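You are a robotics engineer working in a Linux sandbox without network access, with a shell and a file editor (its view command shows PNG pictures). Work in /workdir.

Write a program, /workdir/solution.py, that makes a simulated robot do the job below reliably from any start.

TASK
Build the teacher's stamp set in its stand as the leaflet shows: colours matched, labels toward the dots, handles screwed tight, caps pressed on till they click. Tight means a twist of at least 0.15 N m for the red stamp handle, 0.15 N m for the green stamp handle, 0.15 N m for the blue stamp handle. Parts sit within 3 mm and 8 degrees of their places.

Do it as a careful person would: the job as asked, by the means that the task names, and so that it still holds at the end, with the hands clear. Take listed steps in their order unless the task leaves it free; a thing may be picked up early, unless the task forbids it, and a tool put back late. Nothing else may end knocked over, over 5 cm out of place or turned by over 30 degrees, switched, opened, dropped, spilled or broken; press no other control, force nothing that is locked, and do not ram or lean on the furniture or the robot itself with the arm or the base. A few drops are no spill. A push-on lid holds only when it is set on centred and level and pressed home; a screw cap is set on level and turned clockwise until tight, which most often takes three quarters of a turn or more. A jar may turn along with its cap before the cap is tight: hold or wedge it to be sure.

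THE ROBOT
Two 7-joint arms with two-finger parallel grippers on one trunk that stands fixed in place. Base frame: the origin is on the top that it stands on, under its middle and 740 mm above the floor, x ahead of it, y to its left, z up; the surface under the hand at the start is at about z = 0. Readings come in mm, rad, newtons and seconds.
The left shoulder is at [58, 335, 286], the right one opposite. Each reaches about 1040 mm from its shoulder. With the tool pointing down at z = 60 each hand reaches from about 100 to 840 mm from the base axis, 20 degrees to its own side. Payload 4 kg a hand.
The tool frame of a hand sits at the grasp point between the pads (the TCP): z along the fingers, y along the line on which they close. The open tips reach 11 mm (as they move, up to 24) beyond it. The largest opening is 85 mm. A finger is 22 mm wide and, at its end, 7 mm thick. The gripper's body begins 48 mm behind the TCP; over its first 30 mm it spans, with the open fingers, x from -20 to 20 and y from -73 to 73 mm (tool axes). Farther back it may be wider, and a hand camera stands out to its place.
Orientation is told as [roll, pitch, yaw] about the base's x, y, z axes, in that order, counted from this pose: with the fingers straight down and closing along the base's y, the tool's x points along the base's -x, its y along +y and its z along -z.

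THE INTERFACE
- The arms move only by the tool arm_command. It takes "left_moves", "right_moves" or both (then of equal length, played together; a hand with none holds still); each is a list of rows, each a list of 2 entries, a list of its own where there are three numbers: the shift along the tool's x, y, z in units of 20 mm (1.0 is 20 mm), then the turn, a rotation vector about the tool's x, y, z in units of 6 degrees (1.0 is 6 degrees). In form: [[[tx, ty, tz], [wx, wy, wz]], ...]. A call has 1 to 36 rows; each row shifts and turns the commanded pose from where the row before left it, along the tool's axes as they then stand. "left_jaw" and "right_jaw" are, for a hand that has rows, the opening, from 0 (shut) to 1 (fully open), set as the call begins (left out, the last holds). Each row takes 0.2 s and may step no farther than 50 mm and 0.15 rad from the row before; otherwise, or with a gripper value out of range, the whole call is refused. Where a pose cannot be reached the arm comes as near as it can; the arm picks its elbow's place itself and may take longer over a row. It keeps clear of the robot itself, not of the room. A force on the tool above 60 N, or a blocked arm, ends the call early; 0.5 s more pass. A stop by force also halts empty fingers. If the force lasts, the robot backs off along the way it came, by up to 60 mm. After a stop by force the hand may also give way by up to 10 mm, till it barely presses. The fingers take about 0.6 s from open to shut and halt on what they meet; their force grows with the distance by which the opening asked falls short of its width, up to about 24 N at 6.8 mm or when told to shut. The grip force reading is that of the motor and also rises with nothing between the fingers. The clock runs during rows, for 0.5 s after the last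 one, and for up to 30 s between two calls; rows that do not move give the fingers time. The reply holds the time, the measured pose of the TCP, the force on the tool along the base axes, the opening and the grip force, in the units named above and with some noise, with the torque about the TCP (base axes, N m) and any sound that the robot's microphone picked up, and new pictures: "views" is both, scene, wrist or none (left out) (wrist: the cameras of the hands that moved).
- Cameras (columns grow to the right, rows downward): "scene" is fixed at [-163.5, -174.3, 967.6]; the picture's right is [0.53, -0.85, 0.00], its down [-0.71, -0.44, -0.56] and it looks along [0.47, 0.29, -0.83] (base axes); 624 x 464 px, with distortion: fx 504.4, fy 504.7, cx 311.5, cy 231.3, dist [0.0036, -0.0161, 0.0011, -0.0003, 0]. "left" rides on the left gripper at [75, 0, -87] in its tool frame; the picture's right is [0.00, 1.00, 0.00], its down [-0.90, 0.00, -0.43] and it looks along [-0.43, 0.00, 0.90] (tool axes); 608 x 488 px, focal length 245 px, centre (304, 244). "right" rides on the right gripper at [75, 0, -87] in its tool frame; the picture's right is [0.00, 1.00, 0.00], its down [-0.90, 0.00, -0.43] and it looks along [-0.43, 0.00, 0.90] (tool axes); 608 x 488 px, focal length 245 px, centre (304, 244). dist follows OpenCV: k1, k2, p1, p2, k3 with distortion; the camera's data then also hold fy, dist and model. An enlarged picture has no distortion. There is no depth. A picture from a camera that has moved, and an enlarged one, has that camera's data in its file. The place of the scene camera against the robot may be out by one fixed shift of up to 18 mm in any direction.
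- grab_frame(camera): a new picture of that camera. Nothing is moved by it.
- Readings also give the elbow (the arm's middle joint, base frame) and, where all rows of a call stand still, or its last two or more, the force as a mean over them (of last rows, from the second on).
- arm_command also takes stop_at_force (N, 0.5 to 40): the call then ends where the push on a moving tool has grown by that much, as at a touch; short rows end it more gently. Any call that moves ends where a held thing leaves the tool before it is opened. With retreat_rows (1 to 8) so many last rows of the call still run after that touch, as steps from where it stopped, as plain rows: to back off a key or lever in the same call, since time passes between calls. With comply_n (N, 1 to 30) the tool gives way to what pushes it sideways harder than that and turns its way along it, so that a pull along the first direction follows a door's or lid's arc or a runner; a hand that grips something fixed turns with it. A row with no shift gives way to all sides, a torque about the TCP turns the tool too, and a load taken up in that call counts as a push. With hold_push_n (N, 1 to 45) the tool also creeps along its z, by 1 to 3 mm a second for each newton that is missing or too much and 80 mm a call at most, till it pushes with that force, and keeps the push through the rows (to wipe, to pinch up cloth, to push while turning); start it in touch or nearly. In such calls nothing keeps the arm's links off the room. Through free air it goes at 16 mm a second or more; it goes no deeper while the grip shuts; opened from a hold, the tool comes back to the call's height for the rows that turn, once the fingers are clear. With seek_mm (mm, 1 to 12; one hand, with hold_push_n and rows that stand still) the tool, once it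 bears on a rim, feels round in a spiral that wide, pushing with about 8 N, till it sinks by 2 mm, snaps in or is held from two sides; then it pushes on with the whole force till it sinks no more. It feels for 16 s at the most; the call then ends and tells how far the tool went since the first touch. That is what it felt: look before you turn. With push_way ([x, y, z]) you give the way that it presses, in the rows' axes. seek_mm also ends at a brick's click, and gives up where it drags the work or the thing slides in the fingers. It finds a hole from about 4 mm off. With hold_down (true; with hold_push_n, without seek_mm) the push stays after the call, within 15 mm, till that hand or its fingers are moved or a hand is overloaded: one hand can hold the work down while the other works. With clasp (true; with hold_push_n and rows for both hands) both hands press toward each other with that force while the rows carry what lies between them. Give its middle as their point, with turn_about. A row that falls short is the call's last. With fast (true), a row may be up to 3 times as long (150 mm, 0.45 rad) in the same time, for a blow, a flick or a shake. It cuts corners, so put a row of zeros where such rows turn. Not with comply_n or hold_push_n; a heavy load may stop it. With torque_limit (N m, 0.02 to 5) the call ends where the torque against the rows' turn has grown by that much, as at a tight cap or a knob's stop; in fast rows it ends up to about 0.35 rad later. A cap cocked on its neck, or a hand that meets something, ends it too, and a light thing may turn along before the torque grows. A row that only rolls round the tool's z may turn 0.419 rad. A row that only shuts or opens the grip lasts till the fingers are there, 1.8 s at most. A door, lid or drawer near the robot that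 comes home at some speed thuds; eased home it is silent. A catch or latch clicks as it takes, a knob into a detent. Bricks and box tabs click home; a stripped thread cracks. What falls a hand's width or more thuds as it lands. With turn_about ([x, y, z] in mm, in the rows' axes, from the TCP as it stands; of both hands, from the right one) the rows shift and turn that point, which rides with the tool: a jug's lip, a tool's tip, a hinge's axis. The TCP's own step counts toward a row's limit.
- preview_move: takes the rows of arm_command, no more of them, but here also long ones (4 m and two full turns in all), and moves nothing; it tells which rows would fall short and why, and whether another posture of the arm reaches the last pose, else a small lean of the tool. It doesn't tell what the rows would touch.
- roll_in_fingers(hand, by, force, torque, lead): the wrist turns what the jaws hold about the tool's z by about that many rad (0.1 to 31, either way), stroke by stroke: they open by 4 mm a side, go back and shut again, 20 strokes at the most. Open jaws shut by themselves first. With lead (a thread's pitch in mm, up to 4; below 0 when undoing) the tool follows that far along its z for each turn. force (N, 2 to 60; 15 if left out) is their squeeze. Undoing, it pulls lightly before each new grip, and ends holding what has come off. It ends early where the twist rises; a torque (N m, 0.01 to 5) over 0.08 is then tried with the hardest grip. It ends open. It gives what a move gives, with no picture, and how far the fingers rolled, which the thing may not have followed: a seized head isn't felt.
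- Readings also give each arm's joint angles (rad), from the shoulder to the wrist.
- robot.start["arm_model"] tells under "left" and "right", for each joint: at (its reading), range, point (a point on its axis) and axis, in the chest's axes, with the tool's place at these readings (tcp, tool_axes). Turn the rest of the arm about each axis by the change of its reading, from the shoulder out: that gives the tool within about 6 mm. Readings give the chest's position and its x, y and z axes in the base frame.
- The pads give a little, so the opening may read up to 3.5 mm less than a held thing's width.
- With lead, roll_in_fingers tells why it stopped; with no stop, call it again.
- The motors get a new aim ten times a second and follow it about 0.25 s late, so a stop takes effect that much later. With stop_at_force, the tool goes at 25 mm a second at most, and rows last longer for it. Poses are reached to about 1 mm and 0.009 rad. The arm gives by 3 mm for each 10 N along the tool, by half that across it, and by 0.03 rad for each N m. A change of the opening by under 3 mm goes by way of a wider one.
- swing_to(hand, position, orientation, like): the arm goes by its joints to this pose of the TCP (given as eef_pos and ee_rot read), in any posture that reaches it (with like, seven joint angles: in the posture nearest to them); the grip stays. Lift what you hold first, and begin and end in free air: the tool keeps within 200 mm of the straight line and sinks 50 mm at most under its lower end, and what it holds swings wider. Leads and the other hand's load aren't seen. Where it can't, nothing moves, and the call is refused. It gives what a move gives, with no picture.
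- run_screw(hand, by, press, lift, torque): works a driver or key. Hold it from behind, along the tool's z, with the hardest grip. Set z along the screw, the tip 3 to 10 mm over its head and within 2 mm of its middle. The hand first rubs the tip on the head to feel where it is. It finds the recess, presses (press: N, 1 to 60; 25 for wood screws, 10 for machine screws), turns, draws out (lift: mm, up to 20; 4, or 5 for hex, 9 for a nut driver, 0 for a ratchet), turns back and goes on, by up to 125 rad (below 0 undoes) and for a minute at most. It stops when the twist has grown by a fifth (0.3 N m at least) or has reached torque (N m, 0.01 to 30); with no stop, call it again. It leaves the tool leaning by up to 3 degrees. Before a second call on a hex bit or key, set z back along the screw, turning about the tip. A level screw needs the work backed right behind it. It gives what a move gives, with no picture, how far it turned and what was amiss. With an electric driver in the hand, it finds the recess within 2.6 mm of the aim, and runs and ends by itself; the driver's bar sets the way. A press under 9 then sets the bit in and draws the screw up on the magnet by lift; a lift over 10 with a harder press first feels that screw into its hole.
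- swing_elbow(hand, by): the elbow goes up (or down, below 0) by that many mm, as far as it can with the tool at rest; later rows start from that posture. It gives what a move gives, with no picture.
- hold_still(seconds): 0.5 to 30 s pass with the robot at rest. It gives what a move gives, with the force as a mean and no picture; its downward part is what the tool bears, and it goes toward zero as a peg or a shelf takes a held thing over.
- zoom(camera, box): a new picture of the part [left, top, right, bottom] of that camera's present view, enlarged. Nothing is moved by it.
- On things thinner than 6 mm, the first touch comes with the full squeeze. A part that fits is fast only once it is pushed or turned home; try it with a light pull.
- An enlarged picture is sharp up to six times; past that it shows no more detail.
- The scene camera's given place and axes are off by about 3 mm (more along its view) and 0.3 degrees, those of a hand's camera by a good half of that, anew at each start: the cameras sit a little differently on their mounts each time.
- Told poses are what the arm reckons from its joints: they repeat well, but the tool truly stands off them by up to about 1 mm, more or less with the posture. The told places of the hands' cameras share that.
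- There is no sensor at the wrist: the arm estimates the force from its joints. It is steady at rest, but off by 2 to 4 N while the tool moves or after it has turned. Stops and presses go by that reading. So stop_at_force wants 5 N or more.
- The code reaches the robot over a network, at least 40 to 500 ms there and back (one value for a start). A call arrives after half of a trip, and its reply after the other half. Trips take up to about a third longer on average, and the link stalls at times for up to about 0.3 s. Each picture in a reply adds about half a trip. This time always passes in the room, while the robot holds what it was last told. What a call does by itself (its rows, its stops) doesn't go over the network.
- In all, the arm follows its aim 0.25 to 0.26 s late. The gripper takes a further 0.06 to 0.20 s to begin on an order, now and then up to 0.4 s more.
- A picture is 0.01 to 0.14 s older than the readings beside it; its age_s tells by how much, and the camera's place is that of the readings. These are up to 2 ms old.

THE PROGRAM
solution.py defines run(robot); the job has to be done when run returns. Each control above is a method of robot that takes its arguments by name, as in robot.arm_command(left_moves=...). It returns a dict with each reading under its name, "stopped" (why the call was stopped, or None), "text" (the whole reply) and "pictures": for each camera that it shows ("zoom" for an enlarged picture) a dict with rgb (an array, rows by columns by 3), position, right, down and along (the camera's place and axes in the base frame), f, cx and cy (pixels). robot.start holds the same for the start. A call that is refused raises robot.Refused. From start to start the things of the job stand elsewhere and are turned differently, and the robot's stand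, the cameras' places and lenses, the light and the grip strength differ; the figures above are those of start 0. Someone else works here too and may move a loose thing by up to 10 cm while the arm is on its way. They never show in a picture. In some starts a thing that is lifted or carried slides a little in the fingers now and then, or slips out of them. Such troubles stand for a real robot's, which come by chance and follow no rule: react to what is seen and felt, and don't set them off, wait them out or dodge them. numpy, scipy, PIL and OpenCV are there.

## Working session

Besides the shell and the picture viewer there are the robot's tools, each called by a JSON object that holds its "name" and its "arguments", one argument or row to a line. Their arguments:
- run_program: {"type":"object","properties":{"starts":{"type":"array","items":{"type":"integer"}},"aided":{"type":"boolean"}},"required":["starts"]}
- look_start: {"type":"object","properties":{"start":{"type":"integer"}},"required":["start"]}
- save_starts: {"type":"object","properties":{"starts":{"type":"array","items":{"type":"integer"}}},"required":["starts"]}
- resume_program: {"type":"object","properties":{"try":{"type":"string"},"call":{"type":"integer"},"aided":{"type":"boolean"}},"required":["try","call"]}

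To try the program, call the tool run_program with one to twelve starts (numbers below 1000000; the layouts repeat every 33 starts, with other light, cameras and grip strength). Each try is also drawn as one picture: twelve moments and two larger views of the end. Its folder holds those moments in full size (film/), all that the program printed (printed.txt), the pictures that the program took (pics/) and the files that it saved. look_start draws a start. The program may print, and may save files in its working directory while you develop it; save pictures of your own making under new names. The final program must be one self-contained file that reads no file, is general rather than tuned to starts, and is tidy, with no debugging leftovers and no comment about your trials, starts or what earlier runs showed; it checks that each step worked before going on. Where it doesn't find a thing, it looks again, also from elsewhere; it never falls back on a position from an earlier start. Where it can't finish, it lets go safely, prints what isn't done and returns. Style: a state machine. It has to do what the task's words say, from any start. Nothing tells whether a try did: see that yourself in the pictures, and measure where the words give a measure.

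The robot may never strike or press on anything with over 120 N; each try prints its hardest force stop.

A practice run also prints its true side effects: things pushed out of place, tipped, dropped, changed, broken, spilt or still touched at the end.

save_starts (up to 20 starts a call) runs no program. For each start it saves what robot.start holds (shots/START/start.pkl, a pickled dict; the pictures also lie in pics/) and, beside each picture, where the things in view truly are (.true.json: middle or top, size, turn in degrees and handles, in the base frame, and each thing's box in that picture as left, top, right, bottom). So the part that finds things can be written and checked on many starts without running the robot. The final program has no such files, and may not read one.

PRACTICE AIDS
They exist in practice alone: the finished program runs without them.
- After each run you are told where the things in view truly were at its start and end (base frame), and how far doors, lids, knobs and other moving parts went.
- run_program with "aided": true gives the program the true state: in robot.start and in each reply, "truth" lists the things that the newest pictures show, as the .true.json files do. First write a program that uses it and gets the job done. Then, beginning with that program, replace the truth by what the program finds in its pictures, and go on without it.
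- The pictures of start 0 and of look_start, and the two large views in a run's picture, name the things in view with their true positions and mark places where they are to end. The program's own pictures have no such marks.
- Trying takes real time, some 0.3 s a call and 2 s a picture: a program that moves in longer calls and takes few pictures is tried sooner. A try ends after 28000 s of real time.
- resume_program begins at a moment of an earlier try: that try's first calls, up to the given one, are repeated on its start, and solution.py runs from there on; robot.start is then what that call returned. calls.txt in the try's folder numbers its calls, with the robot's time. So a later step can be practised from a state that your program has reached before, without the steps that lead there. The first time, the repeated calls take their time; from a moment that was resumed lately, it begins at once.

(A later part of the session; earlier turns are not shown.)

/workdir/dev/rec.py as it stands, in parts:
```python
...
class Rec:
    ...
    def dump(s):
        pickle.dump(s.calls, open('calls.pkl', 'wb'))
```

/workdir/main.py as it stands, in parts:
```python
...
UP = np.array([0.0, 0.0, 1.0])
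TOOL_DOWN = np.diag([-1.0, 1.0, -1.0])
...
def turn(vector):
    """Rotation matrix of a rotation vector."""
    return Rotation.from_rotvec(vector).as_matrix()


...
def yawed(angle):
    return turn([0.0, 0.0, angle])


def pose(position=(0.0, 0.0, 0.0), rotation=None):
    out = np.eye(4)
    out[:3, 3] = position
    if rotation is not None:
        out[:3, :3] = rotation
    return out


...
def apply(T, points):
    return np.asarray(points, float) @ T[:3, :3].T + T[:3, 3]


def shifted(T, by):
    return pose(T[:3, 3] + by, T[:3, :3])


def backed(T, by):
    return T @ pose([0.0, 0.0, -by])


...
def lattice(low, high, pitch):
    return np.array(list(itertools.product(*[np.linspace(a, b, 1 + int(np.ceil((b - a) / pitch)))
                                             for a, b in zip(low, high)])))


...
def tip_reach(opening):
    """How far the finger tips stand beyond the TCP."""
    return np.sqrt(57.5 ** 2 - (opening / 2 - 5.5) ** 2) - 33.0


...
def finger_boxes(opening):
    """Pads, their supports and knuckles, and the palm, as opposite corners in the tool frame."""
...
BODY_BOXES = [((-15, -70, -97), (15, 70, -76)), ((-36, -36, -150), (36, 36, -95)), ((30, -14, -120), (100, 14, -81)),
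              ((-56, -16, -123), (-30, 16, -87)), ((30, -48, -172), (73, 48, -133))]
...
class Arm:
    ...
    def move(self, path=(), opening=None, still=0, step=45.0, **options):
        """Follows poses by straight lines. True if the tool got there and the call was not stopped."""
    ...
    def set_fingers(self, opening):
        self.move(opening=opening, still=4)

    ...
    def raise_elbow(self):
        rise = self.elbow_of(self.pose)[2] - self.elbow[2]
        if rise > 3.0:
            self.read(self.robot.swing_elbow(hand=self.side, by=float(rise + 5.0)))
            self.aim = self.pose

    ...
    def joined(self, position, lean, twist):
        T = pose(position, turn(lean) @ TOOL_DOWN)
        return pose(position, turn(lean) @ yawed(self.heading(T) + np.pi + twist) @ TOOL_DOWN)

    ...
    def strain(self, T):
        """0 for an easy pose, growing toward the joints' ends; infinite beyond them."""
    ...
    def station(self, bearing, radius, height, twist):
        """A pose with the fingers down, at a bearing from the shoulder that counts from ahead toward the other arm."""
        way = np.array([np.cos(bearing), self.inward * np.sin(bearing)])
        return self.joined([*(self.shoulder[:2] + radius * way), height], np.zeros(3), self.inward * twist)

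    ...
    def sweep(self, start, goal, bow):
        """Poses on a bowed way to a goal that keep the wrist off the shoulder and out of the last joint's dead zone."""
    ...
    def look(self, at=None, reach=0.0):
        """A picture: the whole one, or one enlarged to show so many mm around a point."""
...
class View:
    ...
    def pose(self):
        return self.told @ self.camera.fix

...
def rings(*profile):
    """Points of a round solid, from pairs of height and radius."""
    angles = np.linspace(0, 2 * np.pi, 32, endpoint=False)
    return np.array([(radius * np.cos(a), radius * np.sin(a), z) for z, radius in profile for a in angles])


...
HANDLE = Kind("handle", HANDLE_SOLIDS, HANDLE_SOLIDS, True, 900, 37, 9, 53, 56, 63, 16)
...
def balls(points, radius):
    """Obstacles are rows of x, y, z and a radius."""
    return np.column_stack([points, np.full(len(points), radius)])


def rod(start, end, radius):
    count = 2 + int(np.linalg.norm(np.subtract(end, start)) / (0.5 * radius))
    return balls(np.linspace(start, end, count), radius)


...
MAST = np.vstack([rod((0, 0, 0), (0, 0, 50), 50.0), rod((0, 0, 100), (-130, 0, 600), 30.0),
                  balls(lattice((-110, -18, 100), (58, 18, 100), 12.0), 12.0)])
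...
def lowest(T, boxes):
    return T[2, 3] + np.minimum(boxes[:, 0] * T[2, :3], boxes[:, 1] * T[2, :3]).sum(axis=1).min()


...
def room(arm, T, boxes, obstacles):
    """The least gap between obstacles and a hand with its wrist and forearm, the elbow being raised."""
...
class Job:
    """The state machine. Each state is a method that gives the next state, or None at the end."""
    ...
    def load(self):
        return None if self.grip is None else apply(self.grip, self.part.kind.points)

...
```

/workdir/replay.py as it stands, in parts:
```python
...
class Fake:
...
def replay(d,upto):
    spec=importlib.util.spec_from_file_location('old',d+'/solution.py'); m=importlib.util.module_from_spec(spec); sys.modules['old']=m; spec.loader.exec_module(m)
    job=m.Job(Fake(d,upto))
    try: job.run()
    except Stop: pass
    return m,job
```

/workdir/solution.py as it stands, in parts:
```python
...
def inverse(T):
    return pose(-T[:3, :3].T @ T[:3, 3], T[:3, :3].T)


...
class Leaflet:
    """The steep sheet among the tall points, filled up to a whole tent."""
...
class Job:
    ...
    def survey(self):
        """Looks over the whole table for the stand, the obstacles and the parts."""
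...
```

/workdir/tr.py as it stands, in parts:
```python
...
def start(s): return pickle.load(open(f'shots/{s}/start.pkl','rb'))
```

```bash
cd /workdir
cat > v/t5.py <<'EOF'
import sys; sys.path.insert(0,'/workdir')
import snap,time,itertools,numpy as np
from main import *
job=snap.load('v/snap_015_start107_405.pkl'); P=job.lying; kind=HANDLE
LF=pose([395,280,0],yawed(np.radians(-7)))
s=lattice((-210,0,0),(-100,0,265),4.0); s[:,1]=-96.5+0.577*s[:,2]
leaf=balls(apply(LF,np.vstack([s,lattice((-210,-96,3),(-150,96,3),4.0)])),0.0)
col=rod((58,335,0),(58,335,330),56.0)
pts=apply(P,np.vstack([rings((z,np.interp(z,[0,14,22,30,44,46,46.1,52],[10.9,7.9,7.9,14.3,14.3,13.2,8,7.5]))) for z in np.arange(0,52.1,2)]))
rng=np.random.default_rng(0); res=[]
ax=P[:3,2]
def ev(arm,rot,centre,bite):
    loc=(pts-centre)@rot
    inn=loc[(np.abs(loc[:,0])<11.5)&(loc[:,2]<bite)]
    if len(inn)<10: return None
    lo,hi=inn[:,1].min(),inn[:,1].max(); w=hi-lo
    T=pose(centre,rot)@pose([0,(lo+hi)/2,bite-tip_reach(w)])
    b=np.array(finger_boxes(w+7)+BODY_BOXES,float); b[:8,1,2]+=np.where(b[:8,1,2]>-30,tip_reach(w)-tip_reach(w+7),0)
    if lowest(T,b)<1.0 or not np.isfinite(arm.strain(T)): return None
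    b[:,0,2]-=45
    return min(room(arm,T,b,leaf),room(arm,T,b,col)+4,room(arm,T,b,MAST)-5),w
t0=time.time(); best={}
while time.time()-t0<150:
    lean=np.radians(rng.uniform(0,70)); a=rng.uniform(0,2*np.pi); rot=turn(lean*np.array([np.cos(a),np.sin(a),0]))@yawed(rng.uniform(0,2*np.pi))@TOOL_DOWN
    if abs(rot[2,1])>0.5 or rot[:2,2]@[0.5,0.85]<-0.1: continue
    h=rng.uniform(4,46); aside=rng.uniform(-8,8); bite=rng.uniform(1,8)
    centre=apply(P,[0,0,h])+aside*rot[:,0]
    skew=np.degrees(np.arcsin(rot[:,1]@ax*np.sign(rot[0,1])))
    for arm in job.arms:
        r=ev(arm,rot,centre,bite)
        if r:
            key=int(round(skew/15))*15,int(abs(rot[2,1])/0.17)
            if r[0]>best.get(key,[-99])[0]: best[key]=(round(r[0],1),arm.side,np.round(rot[:,2],2),np.round(rot[:,1],2),round(h),round(aside),round(bite),round(r[1]))
for k in sorted(best): print(k,*best[k])
EOF
python3 v/t5.py
```

```text
(-75, 0) 2.7 right [ 0.19  0.16 -0.97] [-0.01 -0.99 -0.16] 23 0 4 55
(-75, 1) -46.7 right [ 0.11 -0.18 -0.98] [ 0.04  0.98 -0.17] 25 4 3 55
(-60, 0) 2.9 right [ 0.14  0.12 -0.98] [-0.11 -0.99 -0.13] 22 -5 1 55
(-60, 1) 9.0 right [ 0.26  0.24 -0.94] [-0.2  -0.93 -0.29] 37 -6 2 52
(-60, 2) 6.3 right [ 0.34  0.31 -0.89] [-0.08 -0.93 -0.36] 45 -3 3 38
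(-45, 0) 0.3 right [ 0.14  0.12 -0.98] [-0.38 -0.91 -0.17] 28 -4 4 50
(-45, 1) 9.6 right [ 0.27  0.2  -0.94] [-0.26 -0.93 -0.27] 36 0 1 44
(-45, 2) 6.5 right [ 0.36  0.35 -0.86] [-0.22 -0.87 -0.45] 44 -1 2 31
(-30, 0) -3.3 right [ 0.14  0.1  -0.99] [-0.58 -0.8  -0.16] 21 -2 2 47
(-30, 1) -1.3 right [ 0.15  0.26 -0.95] [-0.6  -0.74 -0.3 ] 8 -4 1 30
(-30, 2) -2.2 right [ 0.37  0.28 -0.89] [-0.54 -0.71 -0.45] 38 2 1 32
(-15, 0) -8.3 right [ 0.08  0.04 -1.  ] [-0.79 -0.6  -0.09] 18 -8 5 30
(-15, 1) -6.6 right [ 0.32  0.12 -0.94] [-0.76 -0.56 -0.33] 39 0 5 31
(-15, 2) -3.1 right [ 0.36  0.22 -0.9 ] [-0.67 -0.61 -0.42] 33 -7 1 31
(0, 0) -6.2 right [-0.08  0.93 -0.34] [0.98 0.14 0.13] 46 4 6 29
(0, 1) -5.5 right [-0.11  0.9  -0.43] [0.96 0.21 0.19] 43 6 2 29
(0, 2) -6.0 right [ 0.11  0.68 -0.72] [0.81 0.36 0.46] 44 7 1 29
(15, 0) -5.4 right [-0.03  0.87 -0.49] [1.   0.05 0.02] 41 0 1 30
(15, 1) -5.2 right [ 0.06  0.89 -0.45] [0.97 0.05 0.24] 38 8 5 31
(15, 2) -5.3 right [ 0.28  0.7  -0.65] [ 0.92 -0.01  0.38] 43 7 3 30
(30, 0) -5.1 right [ 0.19  0.87 -0.46] [ 0.95 -0.28 -0.13] 34 7 3 32
(30, 1) -5.3 right [ 0.17  0.82 -0.54] [ 0.89 -0.36 -0.27] 46 3 2 28
(30, 2) -5.4 left [ 0.14  0.76 -0.64] [-0.81  0.45  0.36] 42 -8 1 31
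(45, 0) -4.1 right [ 0.45  0.49 -0.74] [-0.8   0.59 -0.09] 42 0 1 32
(45, 1) -2.9 right [ 0.52  0.52 -0.67] [-0.82  0.51 -0.24] 27 -7 3 47
(45, 2) -3.9 right [ 0.54  0.42 -0.73] [ 0.83 -0.38  0.4 ] 39 8 2 33
(60, 0) -0.6 right [ 0.49  0.46 -0.74] [-0.58  0.81  0.12] 35 2 2 45
(60, 1) 6.1 right [ 0.28  0.3  -0.91] [-0.04  0.95  0.3 ] 44 3 3 42
(60, 2) 7.5 right [ 0.38  0.39 -0.84] [-0.16  0.92  0.35] 46 7 1 32
(75, 0) 1.9 right [ 0.22  0.15 -0.96] [ 0.04 -0.99 -0.15] 28 3 4 55
(75, 1) 5.0 right [ 0.19  0.26 -0.95] [-0.11  0.96  0.24] 32 7 2 55
(75, 2) -88.9 right [ 0.47 -0.29 -0.83] [ 0.21 -0.88  0.42] 9 8 2 48
(90, 0) -12.7 right [ 0.01  0.   -1.  ] [-0.26  0.96  0.  ] 31 -2 3 54
(90, 1) -32.1 right [ 0.12 -0.14 -0.98] [ 0.29 -0.94  0.17] 15 3 2 52
```

```bash
cd /workdir && cat > v/t6.py <<'EOF'
import sys; sys.path.insert(0,'/workdir')
import snap,time,itertools,numpy as np
from main import *
job=snap.load('v/snap_015_start107_405.pkl'); P=job.lying; kind=HANDLE
LF=pose([395,280,0],yawed(np.radians(-7)))
s=lattice((-210,0,0),(-100,0,265),4.0); s[:,1]=-96.5+0.577*s[:,2]
leaf=balls(apply(LF,s),0.0)
col=rod((58,335,0),(58,335,330),56.0)
pts=apply(P,np.vstack([rings((z,np.interp(z,[0,14,22,30,44,46,46.1,52],[10.9,7.9,7.9,14.3,14.3,13.2,8,7.5]))) for z in np.arange(0,52.1,2)]))
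rng=np.random.default_rng(0); mid=apply(P,HANDLE.middle)
t0=time.time(); best={}
arm=job.arms[0]
while time.time()-t0<120:
    lean=np.radians(rng.uniform(10,70)); a=rng.uniform(0,2*np.pi); rot=turn(lean*np.array([np.cos(a),np.sin(a),0]))@yawed(rng.uniform(0,2*np.pi))@TOOL_DOWN
    if rot[:2,2]@[0.5,0.85]<0.1: continue
    k=rng.integers(5,11); e=yawed(k*np.pi/6)[:,0]; w=rng.choice([0.0,85.0])
    b=np.array(finger_boxes(w)+BODY_BOXES,float)
    side=rng.choice([-1,1]) if w else 0
    T=pose(mid,rot)@pose([0,-side*(w/2+3),-tip_reach(w)]); T=shifted(T,UP*(6.0-lowest(T,b)))
    tip=apply(T,[0,side*(w/2+3),tip_reach(w)])
    if tip[2]>16: continue
    T=shifted(T,(mid-tip)*[1,1,0])
    if not np.isfinite(arm.strain(T)): continue
    b[:,0,2]-=45
    for d in range(12,60,3):
        if room(arm,shifted(T,-d*e),b,balls(pts,0.0))>2.0: break
    else: continue
    T=shifted(T,-d*e)
    r=[min(room(arm,Q,b,g) for Q in (T,shifted(T,(d+30)*e))) for g in (leaf,col,MAST)]
    sc=min(r[0],r[1]+4,r[2]-5); key=k*30,w
    if sc>best.get(key,[-99])[0]: best[key]=(round(sc,1),np.round(r),np.round(rot[:,2],2),np.round(rot[:,1],2),d)
for k in sorted(best): print(k,*best[k])
EOF
python3 v/t6.py
```

```text
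Traceback (most recent call last):
  File "/workdir/v/t6.py", line 26, in <module>
    if room(arm,shifted(T,-d*e),b,balls(pts,0.0))>2.0: break
       ~~~~^^^^^^^^^^^^^^^^^^^^^^^^^^^^^^^^^^^^^^
  File "/workdir/main.py", line 1286, in room
    return min([gaps.min(initial=30.0)] + [forearm_room(wrist, end, obstacles)
                                           ~~~~~~~~~~~~^^^^^^^^^^^^^^^^^^^^^^^
  File "/workdir/main.py", line 1275, in forearm_room
    return gap_to_line(obstacles[obstacles[:, 2] > 50.0], wrist, elbow) - LINK_RADIUS - 4.0
           ~~~~~~~~~~~^^^^^^^^^^^^^^^^^^^^^^^^^^^^^^^^^^^^^^^^^^^^^^^^^
  File "/workdir/main.py", line 1271, in gap_to_line
    return (np.linalg.norm(offsets - share[:, None] * line, axis=1) - obstacles[:, 3]).min()
           ~~~~~~~~~~~~~~~~~~~~~~~~~~~~~~~~~~~~~~~~~~~~~~~~~~~~~~~~~~~~~~~~~~~~~~~~~~~~~~~^^
ValueError: zero-size array to reduction operation minimum which has no identity
```

```bash
cd /workdir && sed -i 's/balls(pts,0.0))>2.0/balls(np.vstack([pts,[[2000,0,60]]]),0.0))>2.0/' v/t6.py && python3 v/t6.py
```

```text
(np.int64(150), np.float64(0.0)) -5.0 [-5. 29. 30.] [ 0.1   0.77 -0.63] [-0.39 -0.55 -0.73] 33
(np.int64(150), np.float64(85.0)) -2.6 [-3. -3. 30.] [ 0.49  0.32 -0.81] [ 0.78 -0.58  0.24] 36
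(np.int64(180), np.float64(0.0)) -8.2 [-8. 30. 23.] [ 0.09  0.84 -0.54] [ 1.   -0.05  0.08] 36
(np.int64(180), np.float64(85.0)) -6.9 [-7. 14. 18.] [ 0.5   0.41 -0.76] [ 0.63 -0.78 -0.  ] 39
(np.int64(210), np.float64(0.0)) -8.6 [ -9. -10.  30.] [ 0.39  0.34 -0.86] [-0.01  0.93  0.36] 36
(np.int64(210), np.float64(85.0)) -3.3 [-3. -2.  5.] [ 0.62  0.13 -0.77] [-0.27  0.96 -0.06] 36
(np.int64(240), np.float64(0.0)) -0.5 [-0. -2. 30.] [ 0.35  0.3  -0.89] [-0.06 -0.94 -0.34] 39
(np.int64(240), np.float64(85.0)) -10.4 [-10.  -8.  30.] [ 0.37  0.07 -0.93] [-0.25  0.97 -0.02] 39
(np.int64(270), np.float64(0.0)) -7.5 [-8. -4. 30.] [ 0.13  0.43 -0.89] [-0.31 -0.84 -0.45] 57
(np.int64(270), np.float64(85.0)) -1.8 [-2.  3. 30.] [ 0.18  0.08 -0.98] [ 0.01 -1.   -0.08] 39
(np.int64(300), np.float64(0.0)) -5.0 [-5.  3. 10.] [ 0.3   0.76 -0.58] [0.14 0.57 0.81] 54
(np.int64(300), np.float64(85.0)) -5.1 [-5. -2. 27.] [ 0.15  0.88 -0.45] [-0.02  0.45  0.89] 54
```

```bash
cd /workdir && cat > dev/probe.py <<'EOF'


def run(robot):
    job = Job(robot); R, Lf = job.arms
    for arm in job.arms:
        arm.move([shifted(arm.aim, UP * max(0.0, 380 - arm.aim[2, 3]))])
    def go(arm, T): return arm.move(arm.sweep(arm.aim, T, np.zeros(3)), still=2)
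    def truth():
        for t in robot.grab_frame(camera='right')['truth']:
            if t['name'] == 'red stamp handle': return t['centre'], t['tilt']
    go(Lf, Lf.station(np.radians(10), 390.0, 380.0, -np.pi / 2))
    go(R, R.joined([230, 60, 345], np.zeros(3), 0.0)); R.raise_elbow()
    v = int(robot.start['pictures']['scene']['rgb'].sum()) % 4
    w, e, F = [(0.0, (-0.2, -0.98), 4.0), (0.0, (-0.6, -0.8), 4.0), (10.0, (-0.6, -0.8), 4.0), (10.0, (-0.2, -0.98), 4.0)][v]
    e = np.array([*e, 0.0])
    rot = yawed(np.radians(-22)) @ turn([np.radians(40), 0, 0]) @ yawed(-np.pi / 2) @ TOOL_DOWN
    top = np.array([168, 265.3, 29.0])
    T = pose(top, rot) @ pose([11.0, 0, -tip_reach(w)])
    go(R, shifted(backed(T, 60), [-10, -40, 50])); R.set_fingers(w); R.set_fingers(w)
    print(v, w, e, truth())
    R.move([shifted(backed(T, 30), 6 * UP), shifted(T, 6 * UP)], stop_at_force=7.0); R.look(top, 60.0)
    R.move([shifted(T, -8 * UP)], step=3.0, stop_at_force=6.0); print(np.round(R.pose[:3, 3] - T[:3, 3], 1), R.stopped[:40]); R.look(top, 60.0)
    for k in range(3):
        R.move([shifted(R.aim, 28 * e)], step=5.0, hold_push_n=F, push_way=list(R.aim[:3, :3].T @ -UP))
        print(np.round(R.pose[:3, 3] - T[:3, 3], 1), R.stopped[:40], truth()); R.look(apply(R.pose, [0, 0, 25]), 60.0)
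        if R.pose[2, 3] - T[2, 3] < -12: break
    R.move([shifted(R.aim, 30 * UP), shifted(backed(R.aim, 50), 30 * UP)], still=5); print(truth())
EOF
cat main.py dev/probe.py > solution.py
```

```text
(no output)
```

{"name": "run_program", "arguments": {
  "starts": [107,8,41,74,140],
  "aided": true
}}

```text
start 107: the program ran to its end; ended at 37 s after 21 calls; force stops 0; side effects: none; picture: runs/017_start107/film.png
truly, at the start (base frame, mm): stamp stand middle [412.0, 21.0, 15.0], turned 0.0 degrees; red stamp die middle [626.0, -138.0, 21.0], turned 78.0 degrees; red stamp mount middle [709.0, 120.0, 14.0], turned 33.0 degrees; green stamp die middle [697.0, -183.0, 21.0], turned -71.0 degrees; green stamp mount middle [545.0, -77.0, 10.0], turned 138.0 degrees; blue stamp die middle [768.0, -136.0, 21.0], turned 38.0 degrees; blue stamp mount middle [706.0, 49.0, 14.0], turned 99.0 degrees; small ink pad middle [200.0, 44.0, 19.0], turned -140.0 degrees; red stamp handle middle [165.0, 275.0, 14.0], turned 22.0 degrees; red picture cap middle [250.0, -127.0, 6.0], turned 175.0 degrees; green stamp handle middle [318.0, -122.0, 26.0], turned 51.0 degrees; green picture cap middle [572.0, 93.0, 6.0], turned -167.0 degrees; blue stamp handle middle [297.0, -29.0, 34.0], turned 163.0 degrees; stamp set leaflet middle [395.0, 280.0, 133.0], turned -7.0 degrees; handle board middle [200.0, 50.0, 10.0], turned 0.0 degrees; die tray middle [715.0, 55.0, 6.0], turned 90.0 degrees
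truly, at the end (base frame, mm): stamp stand middle [412.0, 21.0, 15.0], turned 0.0 degrees; red stamp die middle [626.0, -138.0, 21.0], turned 78.0 degrees; red stamp mount middle [709.0, 120.0, 14.0], turned 33.0 degrees; green stamp die middle [697.0, -183.0, 21.0], turned -71.0 degrees; green stamp mount middle [545.0, -77.0, 10.0], turned 138.0 degrees; blue stamp die middle [768.0, -136.0, 21.0], turned 38.0 degrees; blue stamp mount middle [706.0, 49.0, 14.0], turned 99.0 degrees; small ink pad middle [200.0, 44.0, 19.0], turned -140.0 degrees; red stamp handle middle [154.0, 284.0, 14.0], turned 58.0 degrees; red picture cap middle [250.0, -127.0, 6.0], turned 175.0 degrees; green stamp handle middle [318.0, -122.0, 26.0], turned 51.0 degrees; green picture cap middle [572.0, 93.0, 6.0], turned -167.0 degrees; blue stamp handle middle [297.0, -29.0, 34.0], turned 163.0 degrees; handle board middle [200.0, 50.0, 10.0], turned 0.0 degrees; stamp set leaflet middle [400.0, 282.0, 133.0], turned -7.0 degrees
3 10.0 [-0.2  -0.98  0.  ] ([165.0, 275.0, 14.0], 83)
[-0.1  0.6 -1.6] stopped in row 5 (right hand): the force
[ -5.7 -27.5  -6.3]  ([154.0, 284.0, 14.0], 83)
[-10.6 -54.6 -17.9]  ([154.0, 284.0, 14.0], 83)
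([154.0, 284.0, 14.0], 83)

start 8: the program ran to its end; ended at 43 s after 21 calls; force stops 0; side effects: none; picture: runs/017_start8/film.png
truly, at the start (base frame, mm): stamp stand middle [412.0, 21.0, 15.0], turned 0.0 degrees; red stamp die middle [626.0, -138.0, 21.0], turned 78.0 degrees; red stamp mount middle [709.0, 120.0, 14.0], turned 33.0 degrees; green stamp die middle [697.0, -183.0, 21.0], turned -71.0 degrees; green stamp mount middle [545.0, -77.0, 10.0], turned 138.0 degrees; blue stamp die middle [768.0, -136.0, 21.0], turned 38.0 degrees; blue stamp mount middle [706.0, 49.0, 14.0], turned 99.0 degrees; small ink pad middle [200.0, 44.0, 19.0], turned -140.0 degrees; red picture cap middle [250.0, -127.0, 6.0], turned 175.0 degrees; green stamp handle middle [318.0, -122.0, 26.0], turned 51.0 degrees; green picture cap middle [572.0, 93.0, 6.0], turned -167.0 degrees; blue stamp handle middle [297.0, -29.0, 34.0], turned 163.0 degrees; blue picture cap middle [61.0, 55.0, 6.0], turned -19.0 degrees; stamp set leaflet middle [395.0, 280.0, 133.0], turned -7.0 degrees; handle board middle [200.0, 50.0, 10.0], turned 0.0 degrees; die tray middle [715.0, 55.0, 6.0], turned 90.0 degrees
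truly, at the end (base frame, mm): stamp stand middle [412.0, 21.0, 15.0], turned 0.0 degrees; red stamp die middle [626.0, -138.0, 21.0], turned 78.0 degrees; red stamp mount middle [709.0, 120.0, 14.0], turned 33.0 degrees; green stamp die middle [697.0, -183.0, 21.0], turned -71.0 degrees; green stamp mount middle [545.0, -77.0, 10.0], turned 138.0 degrees; blue stamp die middle [768.0, -136.0, 21.0], turned 38.0 degrees; blue stamp mount middle [706.0, 49.0, 14.0], turned 99.0 degrees; small ink pad middle [200.0, 44.0, 19.0], turned -140.0 degrees; red stamp handle middle [156.0, 281.0, 14.0], turned 34.0 degrees; red picture cap middle [250.0, -127.0, 6.0], turned 175.0 degrees; green stamp handle middle [318.0, -122.0, 26.0], turned 51.0 degrees; green picture cap middle [572.0, 93.0, 6.0], turned -167.0 degrees; blue stamp handle middle [297.0, -29.0, 34.0], turned 163.0 degrees; blue picture cap middle [61.0, 55.0, 6.0], turned -19.0 degrees; handle board middle [200.0, 50.0, 10.0], turned 0.0 degrees; stamp set leaflet middle [395.0, 280.0, 133.0], turned -7.0 degrees
truly, parts that move: copier power switch turns from 0 (shut) to 50 (open) degrees: 50 at the start, 50 to 50 on the way, 50 at the end
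1 0.0 [-0.6 -0.8  0. ] ([165.0, 275.0, 14.0], 83)
[ 0.2 -0.3 -0. ] stopped in row 5 (right hand): the force
[-17.1 -23.6  -3.8]  ([163.0, 282.0, 14.0], 83)
[-33.7 -45.3 -16.6]  ([156.0, 281.0, 14.0], 82)
([156.0, 281.0, 14.0], 82)

start 41: the program ran to its end; ended at 38 s after 24 calls; force stops 0; side effects: none; picture: runs/017_start41/film.png
truly, at the start (base frame, mm): stamp stand middle [412.0, 21.0, 15.0], turned 0.0 degrees; red stamp die middle [626.0, -138.0, 21.0], turned 78.0 degrees; red stamp mount middle [709.0, 120.0, 14.0], turned 33.0 degrees; green stamp die middle [697.0, -183.0, 21.0], turned -71.0 degrees; green stamp mount middle [545.0, -77.0, 10.0], turned 138.0 degrees; blue stamp die middle [768.0, -136.0, 21.0], turned 38.0 degrees; blue stamp mount middle [706.0, 49.0, 14.0], turned 99.0 degrees; small ink pad middle [200.0, 44.0, 19.0], turned -140.0 degrees; red picture cap middle [250.0, -127.0, 6.0], turned 175.0 degrees; green stamp handle middle [318.0, -122.0, 26.0], turned 51.0 degrees; green picture cap middle [572.0, 93.0, 6.0], turned -167.0 degrees; blue stamp handle middle [297.0, -29.0, 34.0], turned 163.0 degrees; blue picture cap middle [61.0, 55.0, 6.0], turned -19.0 degrees; stamp set leaflet middle [395.0, 280.0, 133.0], turned -7.0 degrees; handle board middle [200.0, 50.0, 10.0], turned 0.0 degrees; die tray middle [715.0, 55.0, 6.0], turned 90.0 degrees
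truly, at the end (base frame, mm): stamp stand middle [412.0, 21.0, 15.0], turned 0.0 degrees; red stamp die middle [626.0, -138.0, 21.0], turned 78.0 degrees; red stamp mount middle [709.0, 120.0, 14.0], turned 33.0 degrees; green stamp die middle [697.0, -183.0, 21.0], turned -71.0 degrees; green stamp mount middle [545.0, -77.0, 10.0], turned 138.0 degrees; blue stamp die middle [768.0, -136.0, 21.0], turned 38.0 degrees; blue stamp mount middle [706.0, 49.0, 14.0], turned 99.0 degrees; small ink pad middle [200.0, 44.0, 19.0], turned -140.0 degrees; red stamp handle middle [165.0, 276.0, 14.0], turned 21.0 degrees; red picture cap middle [250.0, -127.0, 6.0], turned 175.0 degrees; green stamp handle middle [318.0, -122.0, 26.0], turned 51.0 degrees; green picture cap middle [572.0, 93.0, 6.0], turned -167.0 degrees; blue stamp handle middle [297.0, -29.0, 34.0], turned 163.0 degrees; blue picture cap middle [61.0, 55.0, 6.0], turned -19.0 degrees; handle board middle [200.0, 50.0, 10.0], turned 0.0 degrees; stamp set leaflet middle [395.0, 280.0, 133.0], turned -7.0 degrees
truly, parts that move: copier power switch turns from 0 (shut) to 50 (open) degrees: 50 at the start, 50 to 50 on the way, 50 at the end
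0 0.0 [-0.2  -0.98  0.  ] ([165.0, 275.0, 14.0], 83)
[ 0.1 -0.3  0.1] stopped in row 4 (right hand): the force
[ -5.2 -27.4  -4.4]  ([165.0, 276.0, 14.0], 84)
[-10.7 -55.6 -10.6]  ([165.0, 276.0, 14.0], 84)
[-16.  -82.5 -16.2]  ([165.0, 276.0, 14.0], 84)
([165.0, 276.0, 14.0], 84)

start 74: the program ran to its end; ended at 38 s after 21 calls; force stops 0; side effects: none; picture: runs/017_start74/film.png
truly, at the start (base frame, mm): stamp stand middle [412.0, 21.0, 15.0], turned 0.0 degrees; red stamp die middle [626.0, -138.0, 21.0], turned 78.0 degrees; red stamp mount middle [709.0, 120.0, 14.0], turned 33.0 degrees; green stamp die middle [697.0, -183.0, 21.0], turned -71.0 degrees; green stamp mount middle [545.0, -77.0, 10.0], turned 138.0 degrees; blue stamp die middle [768.0, -136.0, 21.0], turned 38.0 degrees; blue stamp mount middle [706.0, 49.0, 14.0], turned 99.0 degrees; small ink pad middle [200.0, 44.0, 19.0], turned -140.0 degrees; red stamp handle middle [165.0, 275.0, 14.0], turned 22.0 degrees; red picture cap middle [250.0, -127.0, 6.0], turned 175.0 degrees; green stamp handle middle [318.0, -122.0, 26.0], turned 51.0 degrees; green picture cap middle [572.0, 93.0, 6.0], turned -167.0 degrees; blue stamp handle middle [297.0, -29.0, 34.0], turned 163.0 degrees; blue picture cap middle [61.0, 55.0, 6.0], turned -19.0 degrees; stamp set leaflet middle [395.0, 280.0, 133.0], turned -7.0 degrees; handle board middle [200.0, 50.0, 10.0], turned 0.0 degrees
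truly, at the end (base frame, mm): stamp stand middle [412.0, 21.0, 15.0], turned 0.0 degrees; red stamp die middle [626.0, -138.0, 21.0], turned 78.0 degrees; red stamp mount middle [709.0, 120.0, 14.0], turned 33.0 degrees; green stamp die middle [697.0, -183.0, 21.0], turned -71.0 degrees; green stamp mount middle [545.0, -77.0, 10.0], turned 138.0 degrees; blue stamp die middle [768.0, -136.0, 21.0], turned 38.0 degrees; blue stamp mount middle [706.0, 49.0, 14.0], turned 99.0 degrees; small ink pad middle [200.0, 44.0, 19.0], turned -140.0 degrees; red stamp handle middle [153.0, 285.0, 14.0], turned 56.0 degrees; red picture cap middle [250.0, -127.0, 6.0], turned 175.0 degrees; green stamp handle middle [318.0, -122.0, 26.0], turned 51.0 degrees; green picture cap middle [572.0, 93.0, 6.0], turned -167.0 degrees; blue stamp handle middle [297.0, -29.0, 34.0], turned 163.0 degrees; blue picture cap middle [61.0, 55.0, 6.0], turned -19.0 degrees; handle board middle [200.0, 50.0, 10.0], turned 0.0 degrees; stamp set leaflet middle [395.0, 280.0, 133.0], turned -7.0 degrees
0 0.0 [-0.2  -0.98  0.  ] ([165.0, 275.0, 14.0], 83)
[ 0.3  0.  -0.2] stopped in row 5 (right hand): the force
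[ -5.1 -27.7  -4.3]  ([153.0, 285.0, 14.0], 83)
[-10.7 -55.4 -16.1]  ([153.0, 285.0, 14.0], 83)
([153.0, 285.0, 14.0], 83)

start 140: the program ran to its end; ended at 40 s after 24 calls; force stops 0; side effects: none; picture: runs/017_start140/film.png
truly, at the start (base frame, mm): stamp stand middle [412.0, 21.0, 15.0], turned 0.0 degrees; red stamp die middle [626.0, -138.0, 21.0], turned 78.0 degrees; red stamp mount middle [709.0, 120.0, 14.0], turned 33.0 degrees; green stamp die middle [697.0, -183.0, 21.0], turned -71.0 degrees; green stamp mount middle [545.0, -77.0, 10.0], turned 138.0 degrees; blue stamp die middle [768.0, -136.0, 21.0], turned 38.0 degrees; blue stamp mount middle [706.0, 49.0, 14.0], turned 99.0 degrees; small ink pad middle [200.0, 44.0, 19.0], turned -140.0 degrees; red picture cap middle [250.0, -127.0, 6.0], turned 175.0 degrees; green stamp handle middle [318.0, -122.0, 26.0], turned 51.0 degrees; green picture cap middle [572.0, 93.0, 6.0], turned -167.0 degrees; blue stamp handle middle [297.0, -29.0, 34.0], turned 163.0 degrees; blue picture cap middle [61.0, 55.0, 6.0], turned -19.0 degrees; stamp set leaflet middle [395.0, 280.0, 133.0], turned -7.0 degrees; handle board middle [200.0, 50.0, 10.0], turned 0.0 degrees; die tray middle [715.0, 55.0, 6.0], turned 90.0 degrees
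truly, at the end (base frame, mm): stamp stand middle [412.0, 21.0, 15.0], turned 0.0 degrees; red stamp die middle [626.0, -138.0, 21.0], turned 78.0 degrees; red stamp mount middle [709.0, 120.0, 14.0], turned 33.0 degrees; green stamp die middle [697.0, -183.0, 21.0], turned -71.0 degrees; green stamp mount middle [545.0, -77.0, 10.0], turned 138.0 degrees; blue stamp die middle [768.0, -136.0, 21.0], turned 38.0 degrees; blue stamp mount middle [706.0, 49.0, 14.0], turned 99.0 degrees; small ink pad middle [200.0, 44.0, 19.0], turned -140.0 degrees; red stamp handle middle [152.0, 283.0, 14.0], turned 40.0 degrees; red picture cap middle [250.0, -127.0, 6.0], turned 175.0 degrees; green stamp handle middle [318.0, -122.0, 26.0], turned 51.0 degrees; green picture cap middle [572.0, 93.0, 6.0], turned -167.0 degrees; blue stamp handle middle [297.0, -29.0, 34.0], turned 163.0 degrees; blue picture cap middle [61.0, 55.0, 6.0], turned -19.0 degrees; handle board middle [200.0, 50.0, 10.0], turned 0.0 degrees; stamp set leaflet middle [398.0, 281.0, 133.0], turned -7.0 degrees
2 10.0 [-0.6 -0.8  0. ] ([165.0, 275.0, 14.0], 83)
[ 0.2 -0.3  0.1] stopped in row 5 (right hand): the force
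[-16.4 -23.5  -2.2]  ([151.0, 283.0, 14.0], 82)
[-33.5 -45.8 -10. ]  ([152.0, 283.0, 14.0], 82)
[-50.6 -67.8 -16.5]  ([152.0, 283.0, 14.0], 82)
([152.0, 283.0, 14.0], 82)
```

```bash
cd /workdir
cat > v/t7.py <<'EOF'
import sys; sys.path.insert(0,'/workdir')
import pickle,numpy as np,replay,importlib.util,os
for d in sys.argv[1:]:
    f=f'v/surv_{d}.pkl'
    if not os.path.exists(f):
        spec=importlib.util.spec_from_file_location('old','runs/'+d+'/solution.py'); m=importlib.util.module_from_spec(spec); sys.modules['old']=m; spec.loader.exec_module(m)
        fake=replay.Fake('runs/'+d,10**9); job=m.Job(fake); job.survey()
        calls=pickle.load(open('runs/'+d+'/calls.pkl','rb')); T={}
        for n,k,r in calls[:fake.i]:
            for t in r.get('truth') or []: T.setdefault(t['name'],t)
        w=job.world
        pickle.dump(dict(edges=w.edges,truth=T,stand=w.stand,seen=w.seen,table=w.table,inland=w.inland,rests={a.side:P for a,P in job.planner.rests.items()},hints=[(h.colour,h.point,h.areas) for h in w.hints]),open(f,'wb'))
    from main import *
    s=pickle.load(open(f,'rb')); L=Leaflet(s['edges'][s['edges'][:,2]>40]); t=s['truth']['stamp set leaflet']
    LF=pose([*t['centre'][:2],0],yawed(np.radians(t['yaw'])))
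    q=apply(inverse(LF)@L.frame,[(L.ends[0],0,0),(L.ends[0],265*L.slope,265),(L.ends[1],0,0),(L.ends[1],265*L.slope,265)])
    print(d,np.round(q[:,:2]).ravel(),flush=True)
EOF
(python3 v/t7.py 015_start{99,103,106,107,109,110} 013_start{2,3,5,6,9,13} > v/a.txt 2>&1 &); python3 v/t7.py 015_start{111,114,116,117,118,120} 013_start{16,22,24,26,30,31}; sleep 15; cat v/a.txt
```

```text
015_start111 [-208. -100. -208.   53.  206. -100.  206.   52.]
015_start114 [-217.  -99. -217.   53.  213.  -99.  213.   53.]
015_start116 [-214. -102. -216.   46.  206.  -96.  204.   52.]
015_start117 [-221.  -96. -219.   57.  214. -100.  215.   52.]
015_start118 [-216. -102. -217.   53.  217. -101.  216.   54.]
015_start120 [-221.  -96. -219.   54.  206. -101.  208.   49.]
013_start16 [-214. -101. -215.   50.  216.  -98.  215.   53.]
013_start22 [-215. -102. -214.   51.  217. -102.  217.   50.]
013_start24 [-218.  -99. -217.   54.  216. -102.  217.   51.]
013_start26 [-216. -101. -217.   52.  214.  -97.  213.   55.]
013_start30 [-212. -101. -213.   50.  206.  -98.  205.   53.]
013_start31 [-199.  -98. -197.   56.  215. -104.  217.   51.]
015_start99 [-214. -101. -214.   54.  212. -101.  212.   54.]
015_start103 [-214. -103. -216.   49.  218.  -98.  216.   55.]
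015_start106 [-216.  -98. -215.   57.  214. -102.  216.   53.]
015_start107 [-215. -101. -216.   54.  209.  -98.  208.   56.]
015_start109 [-218. -101. -218.   50.  216. -100.  216.   51.]
015_start110 [-219.  -95. -218.   59.  214.  -99.  215.   55.]
013_start2 [-219. -100. -218.   51.  207. -101.  208.   50.]
013_start3 [-221.  -99. -220.   51.  214. -100.  214.   49.]
013_start5 [-216. -101. -217.   53.  205. -100.  205.   53.]
013_start6 [-214. -104. -215.   48.  204. -100.  203.   52.]
013_start9 [-219.  -97. -219.   54.  216.  -98.  216.   54.]
013_start13 [-217. -100. -217.   53.  137. -101.  138.   52.]
```

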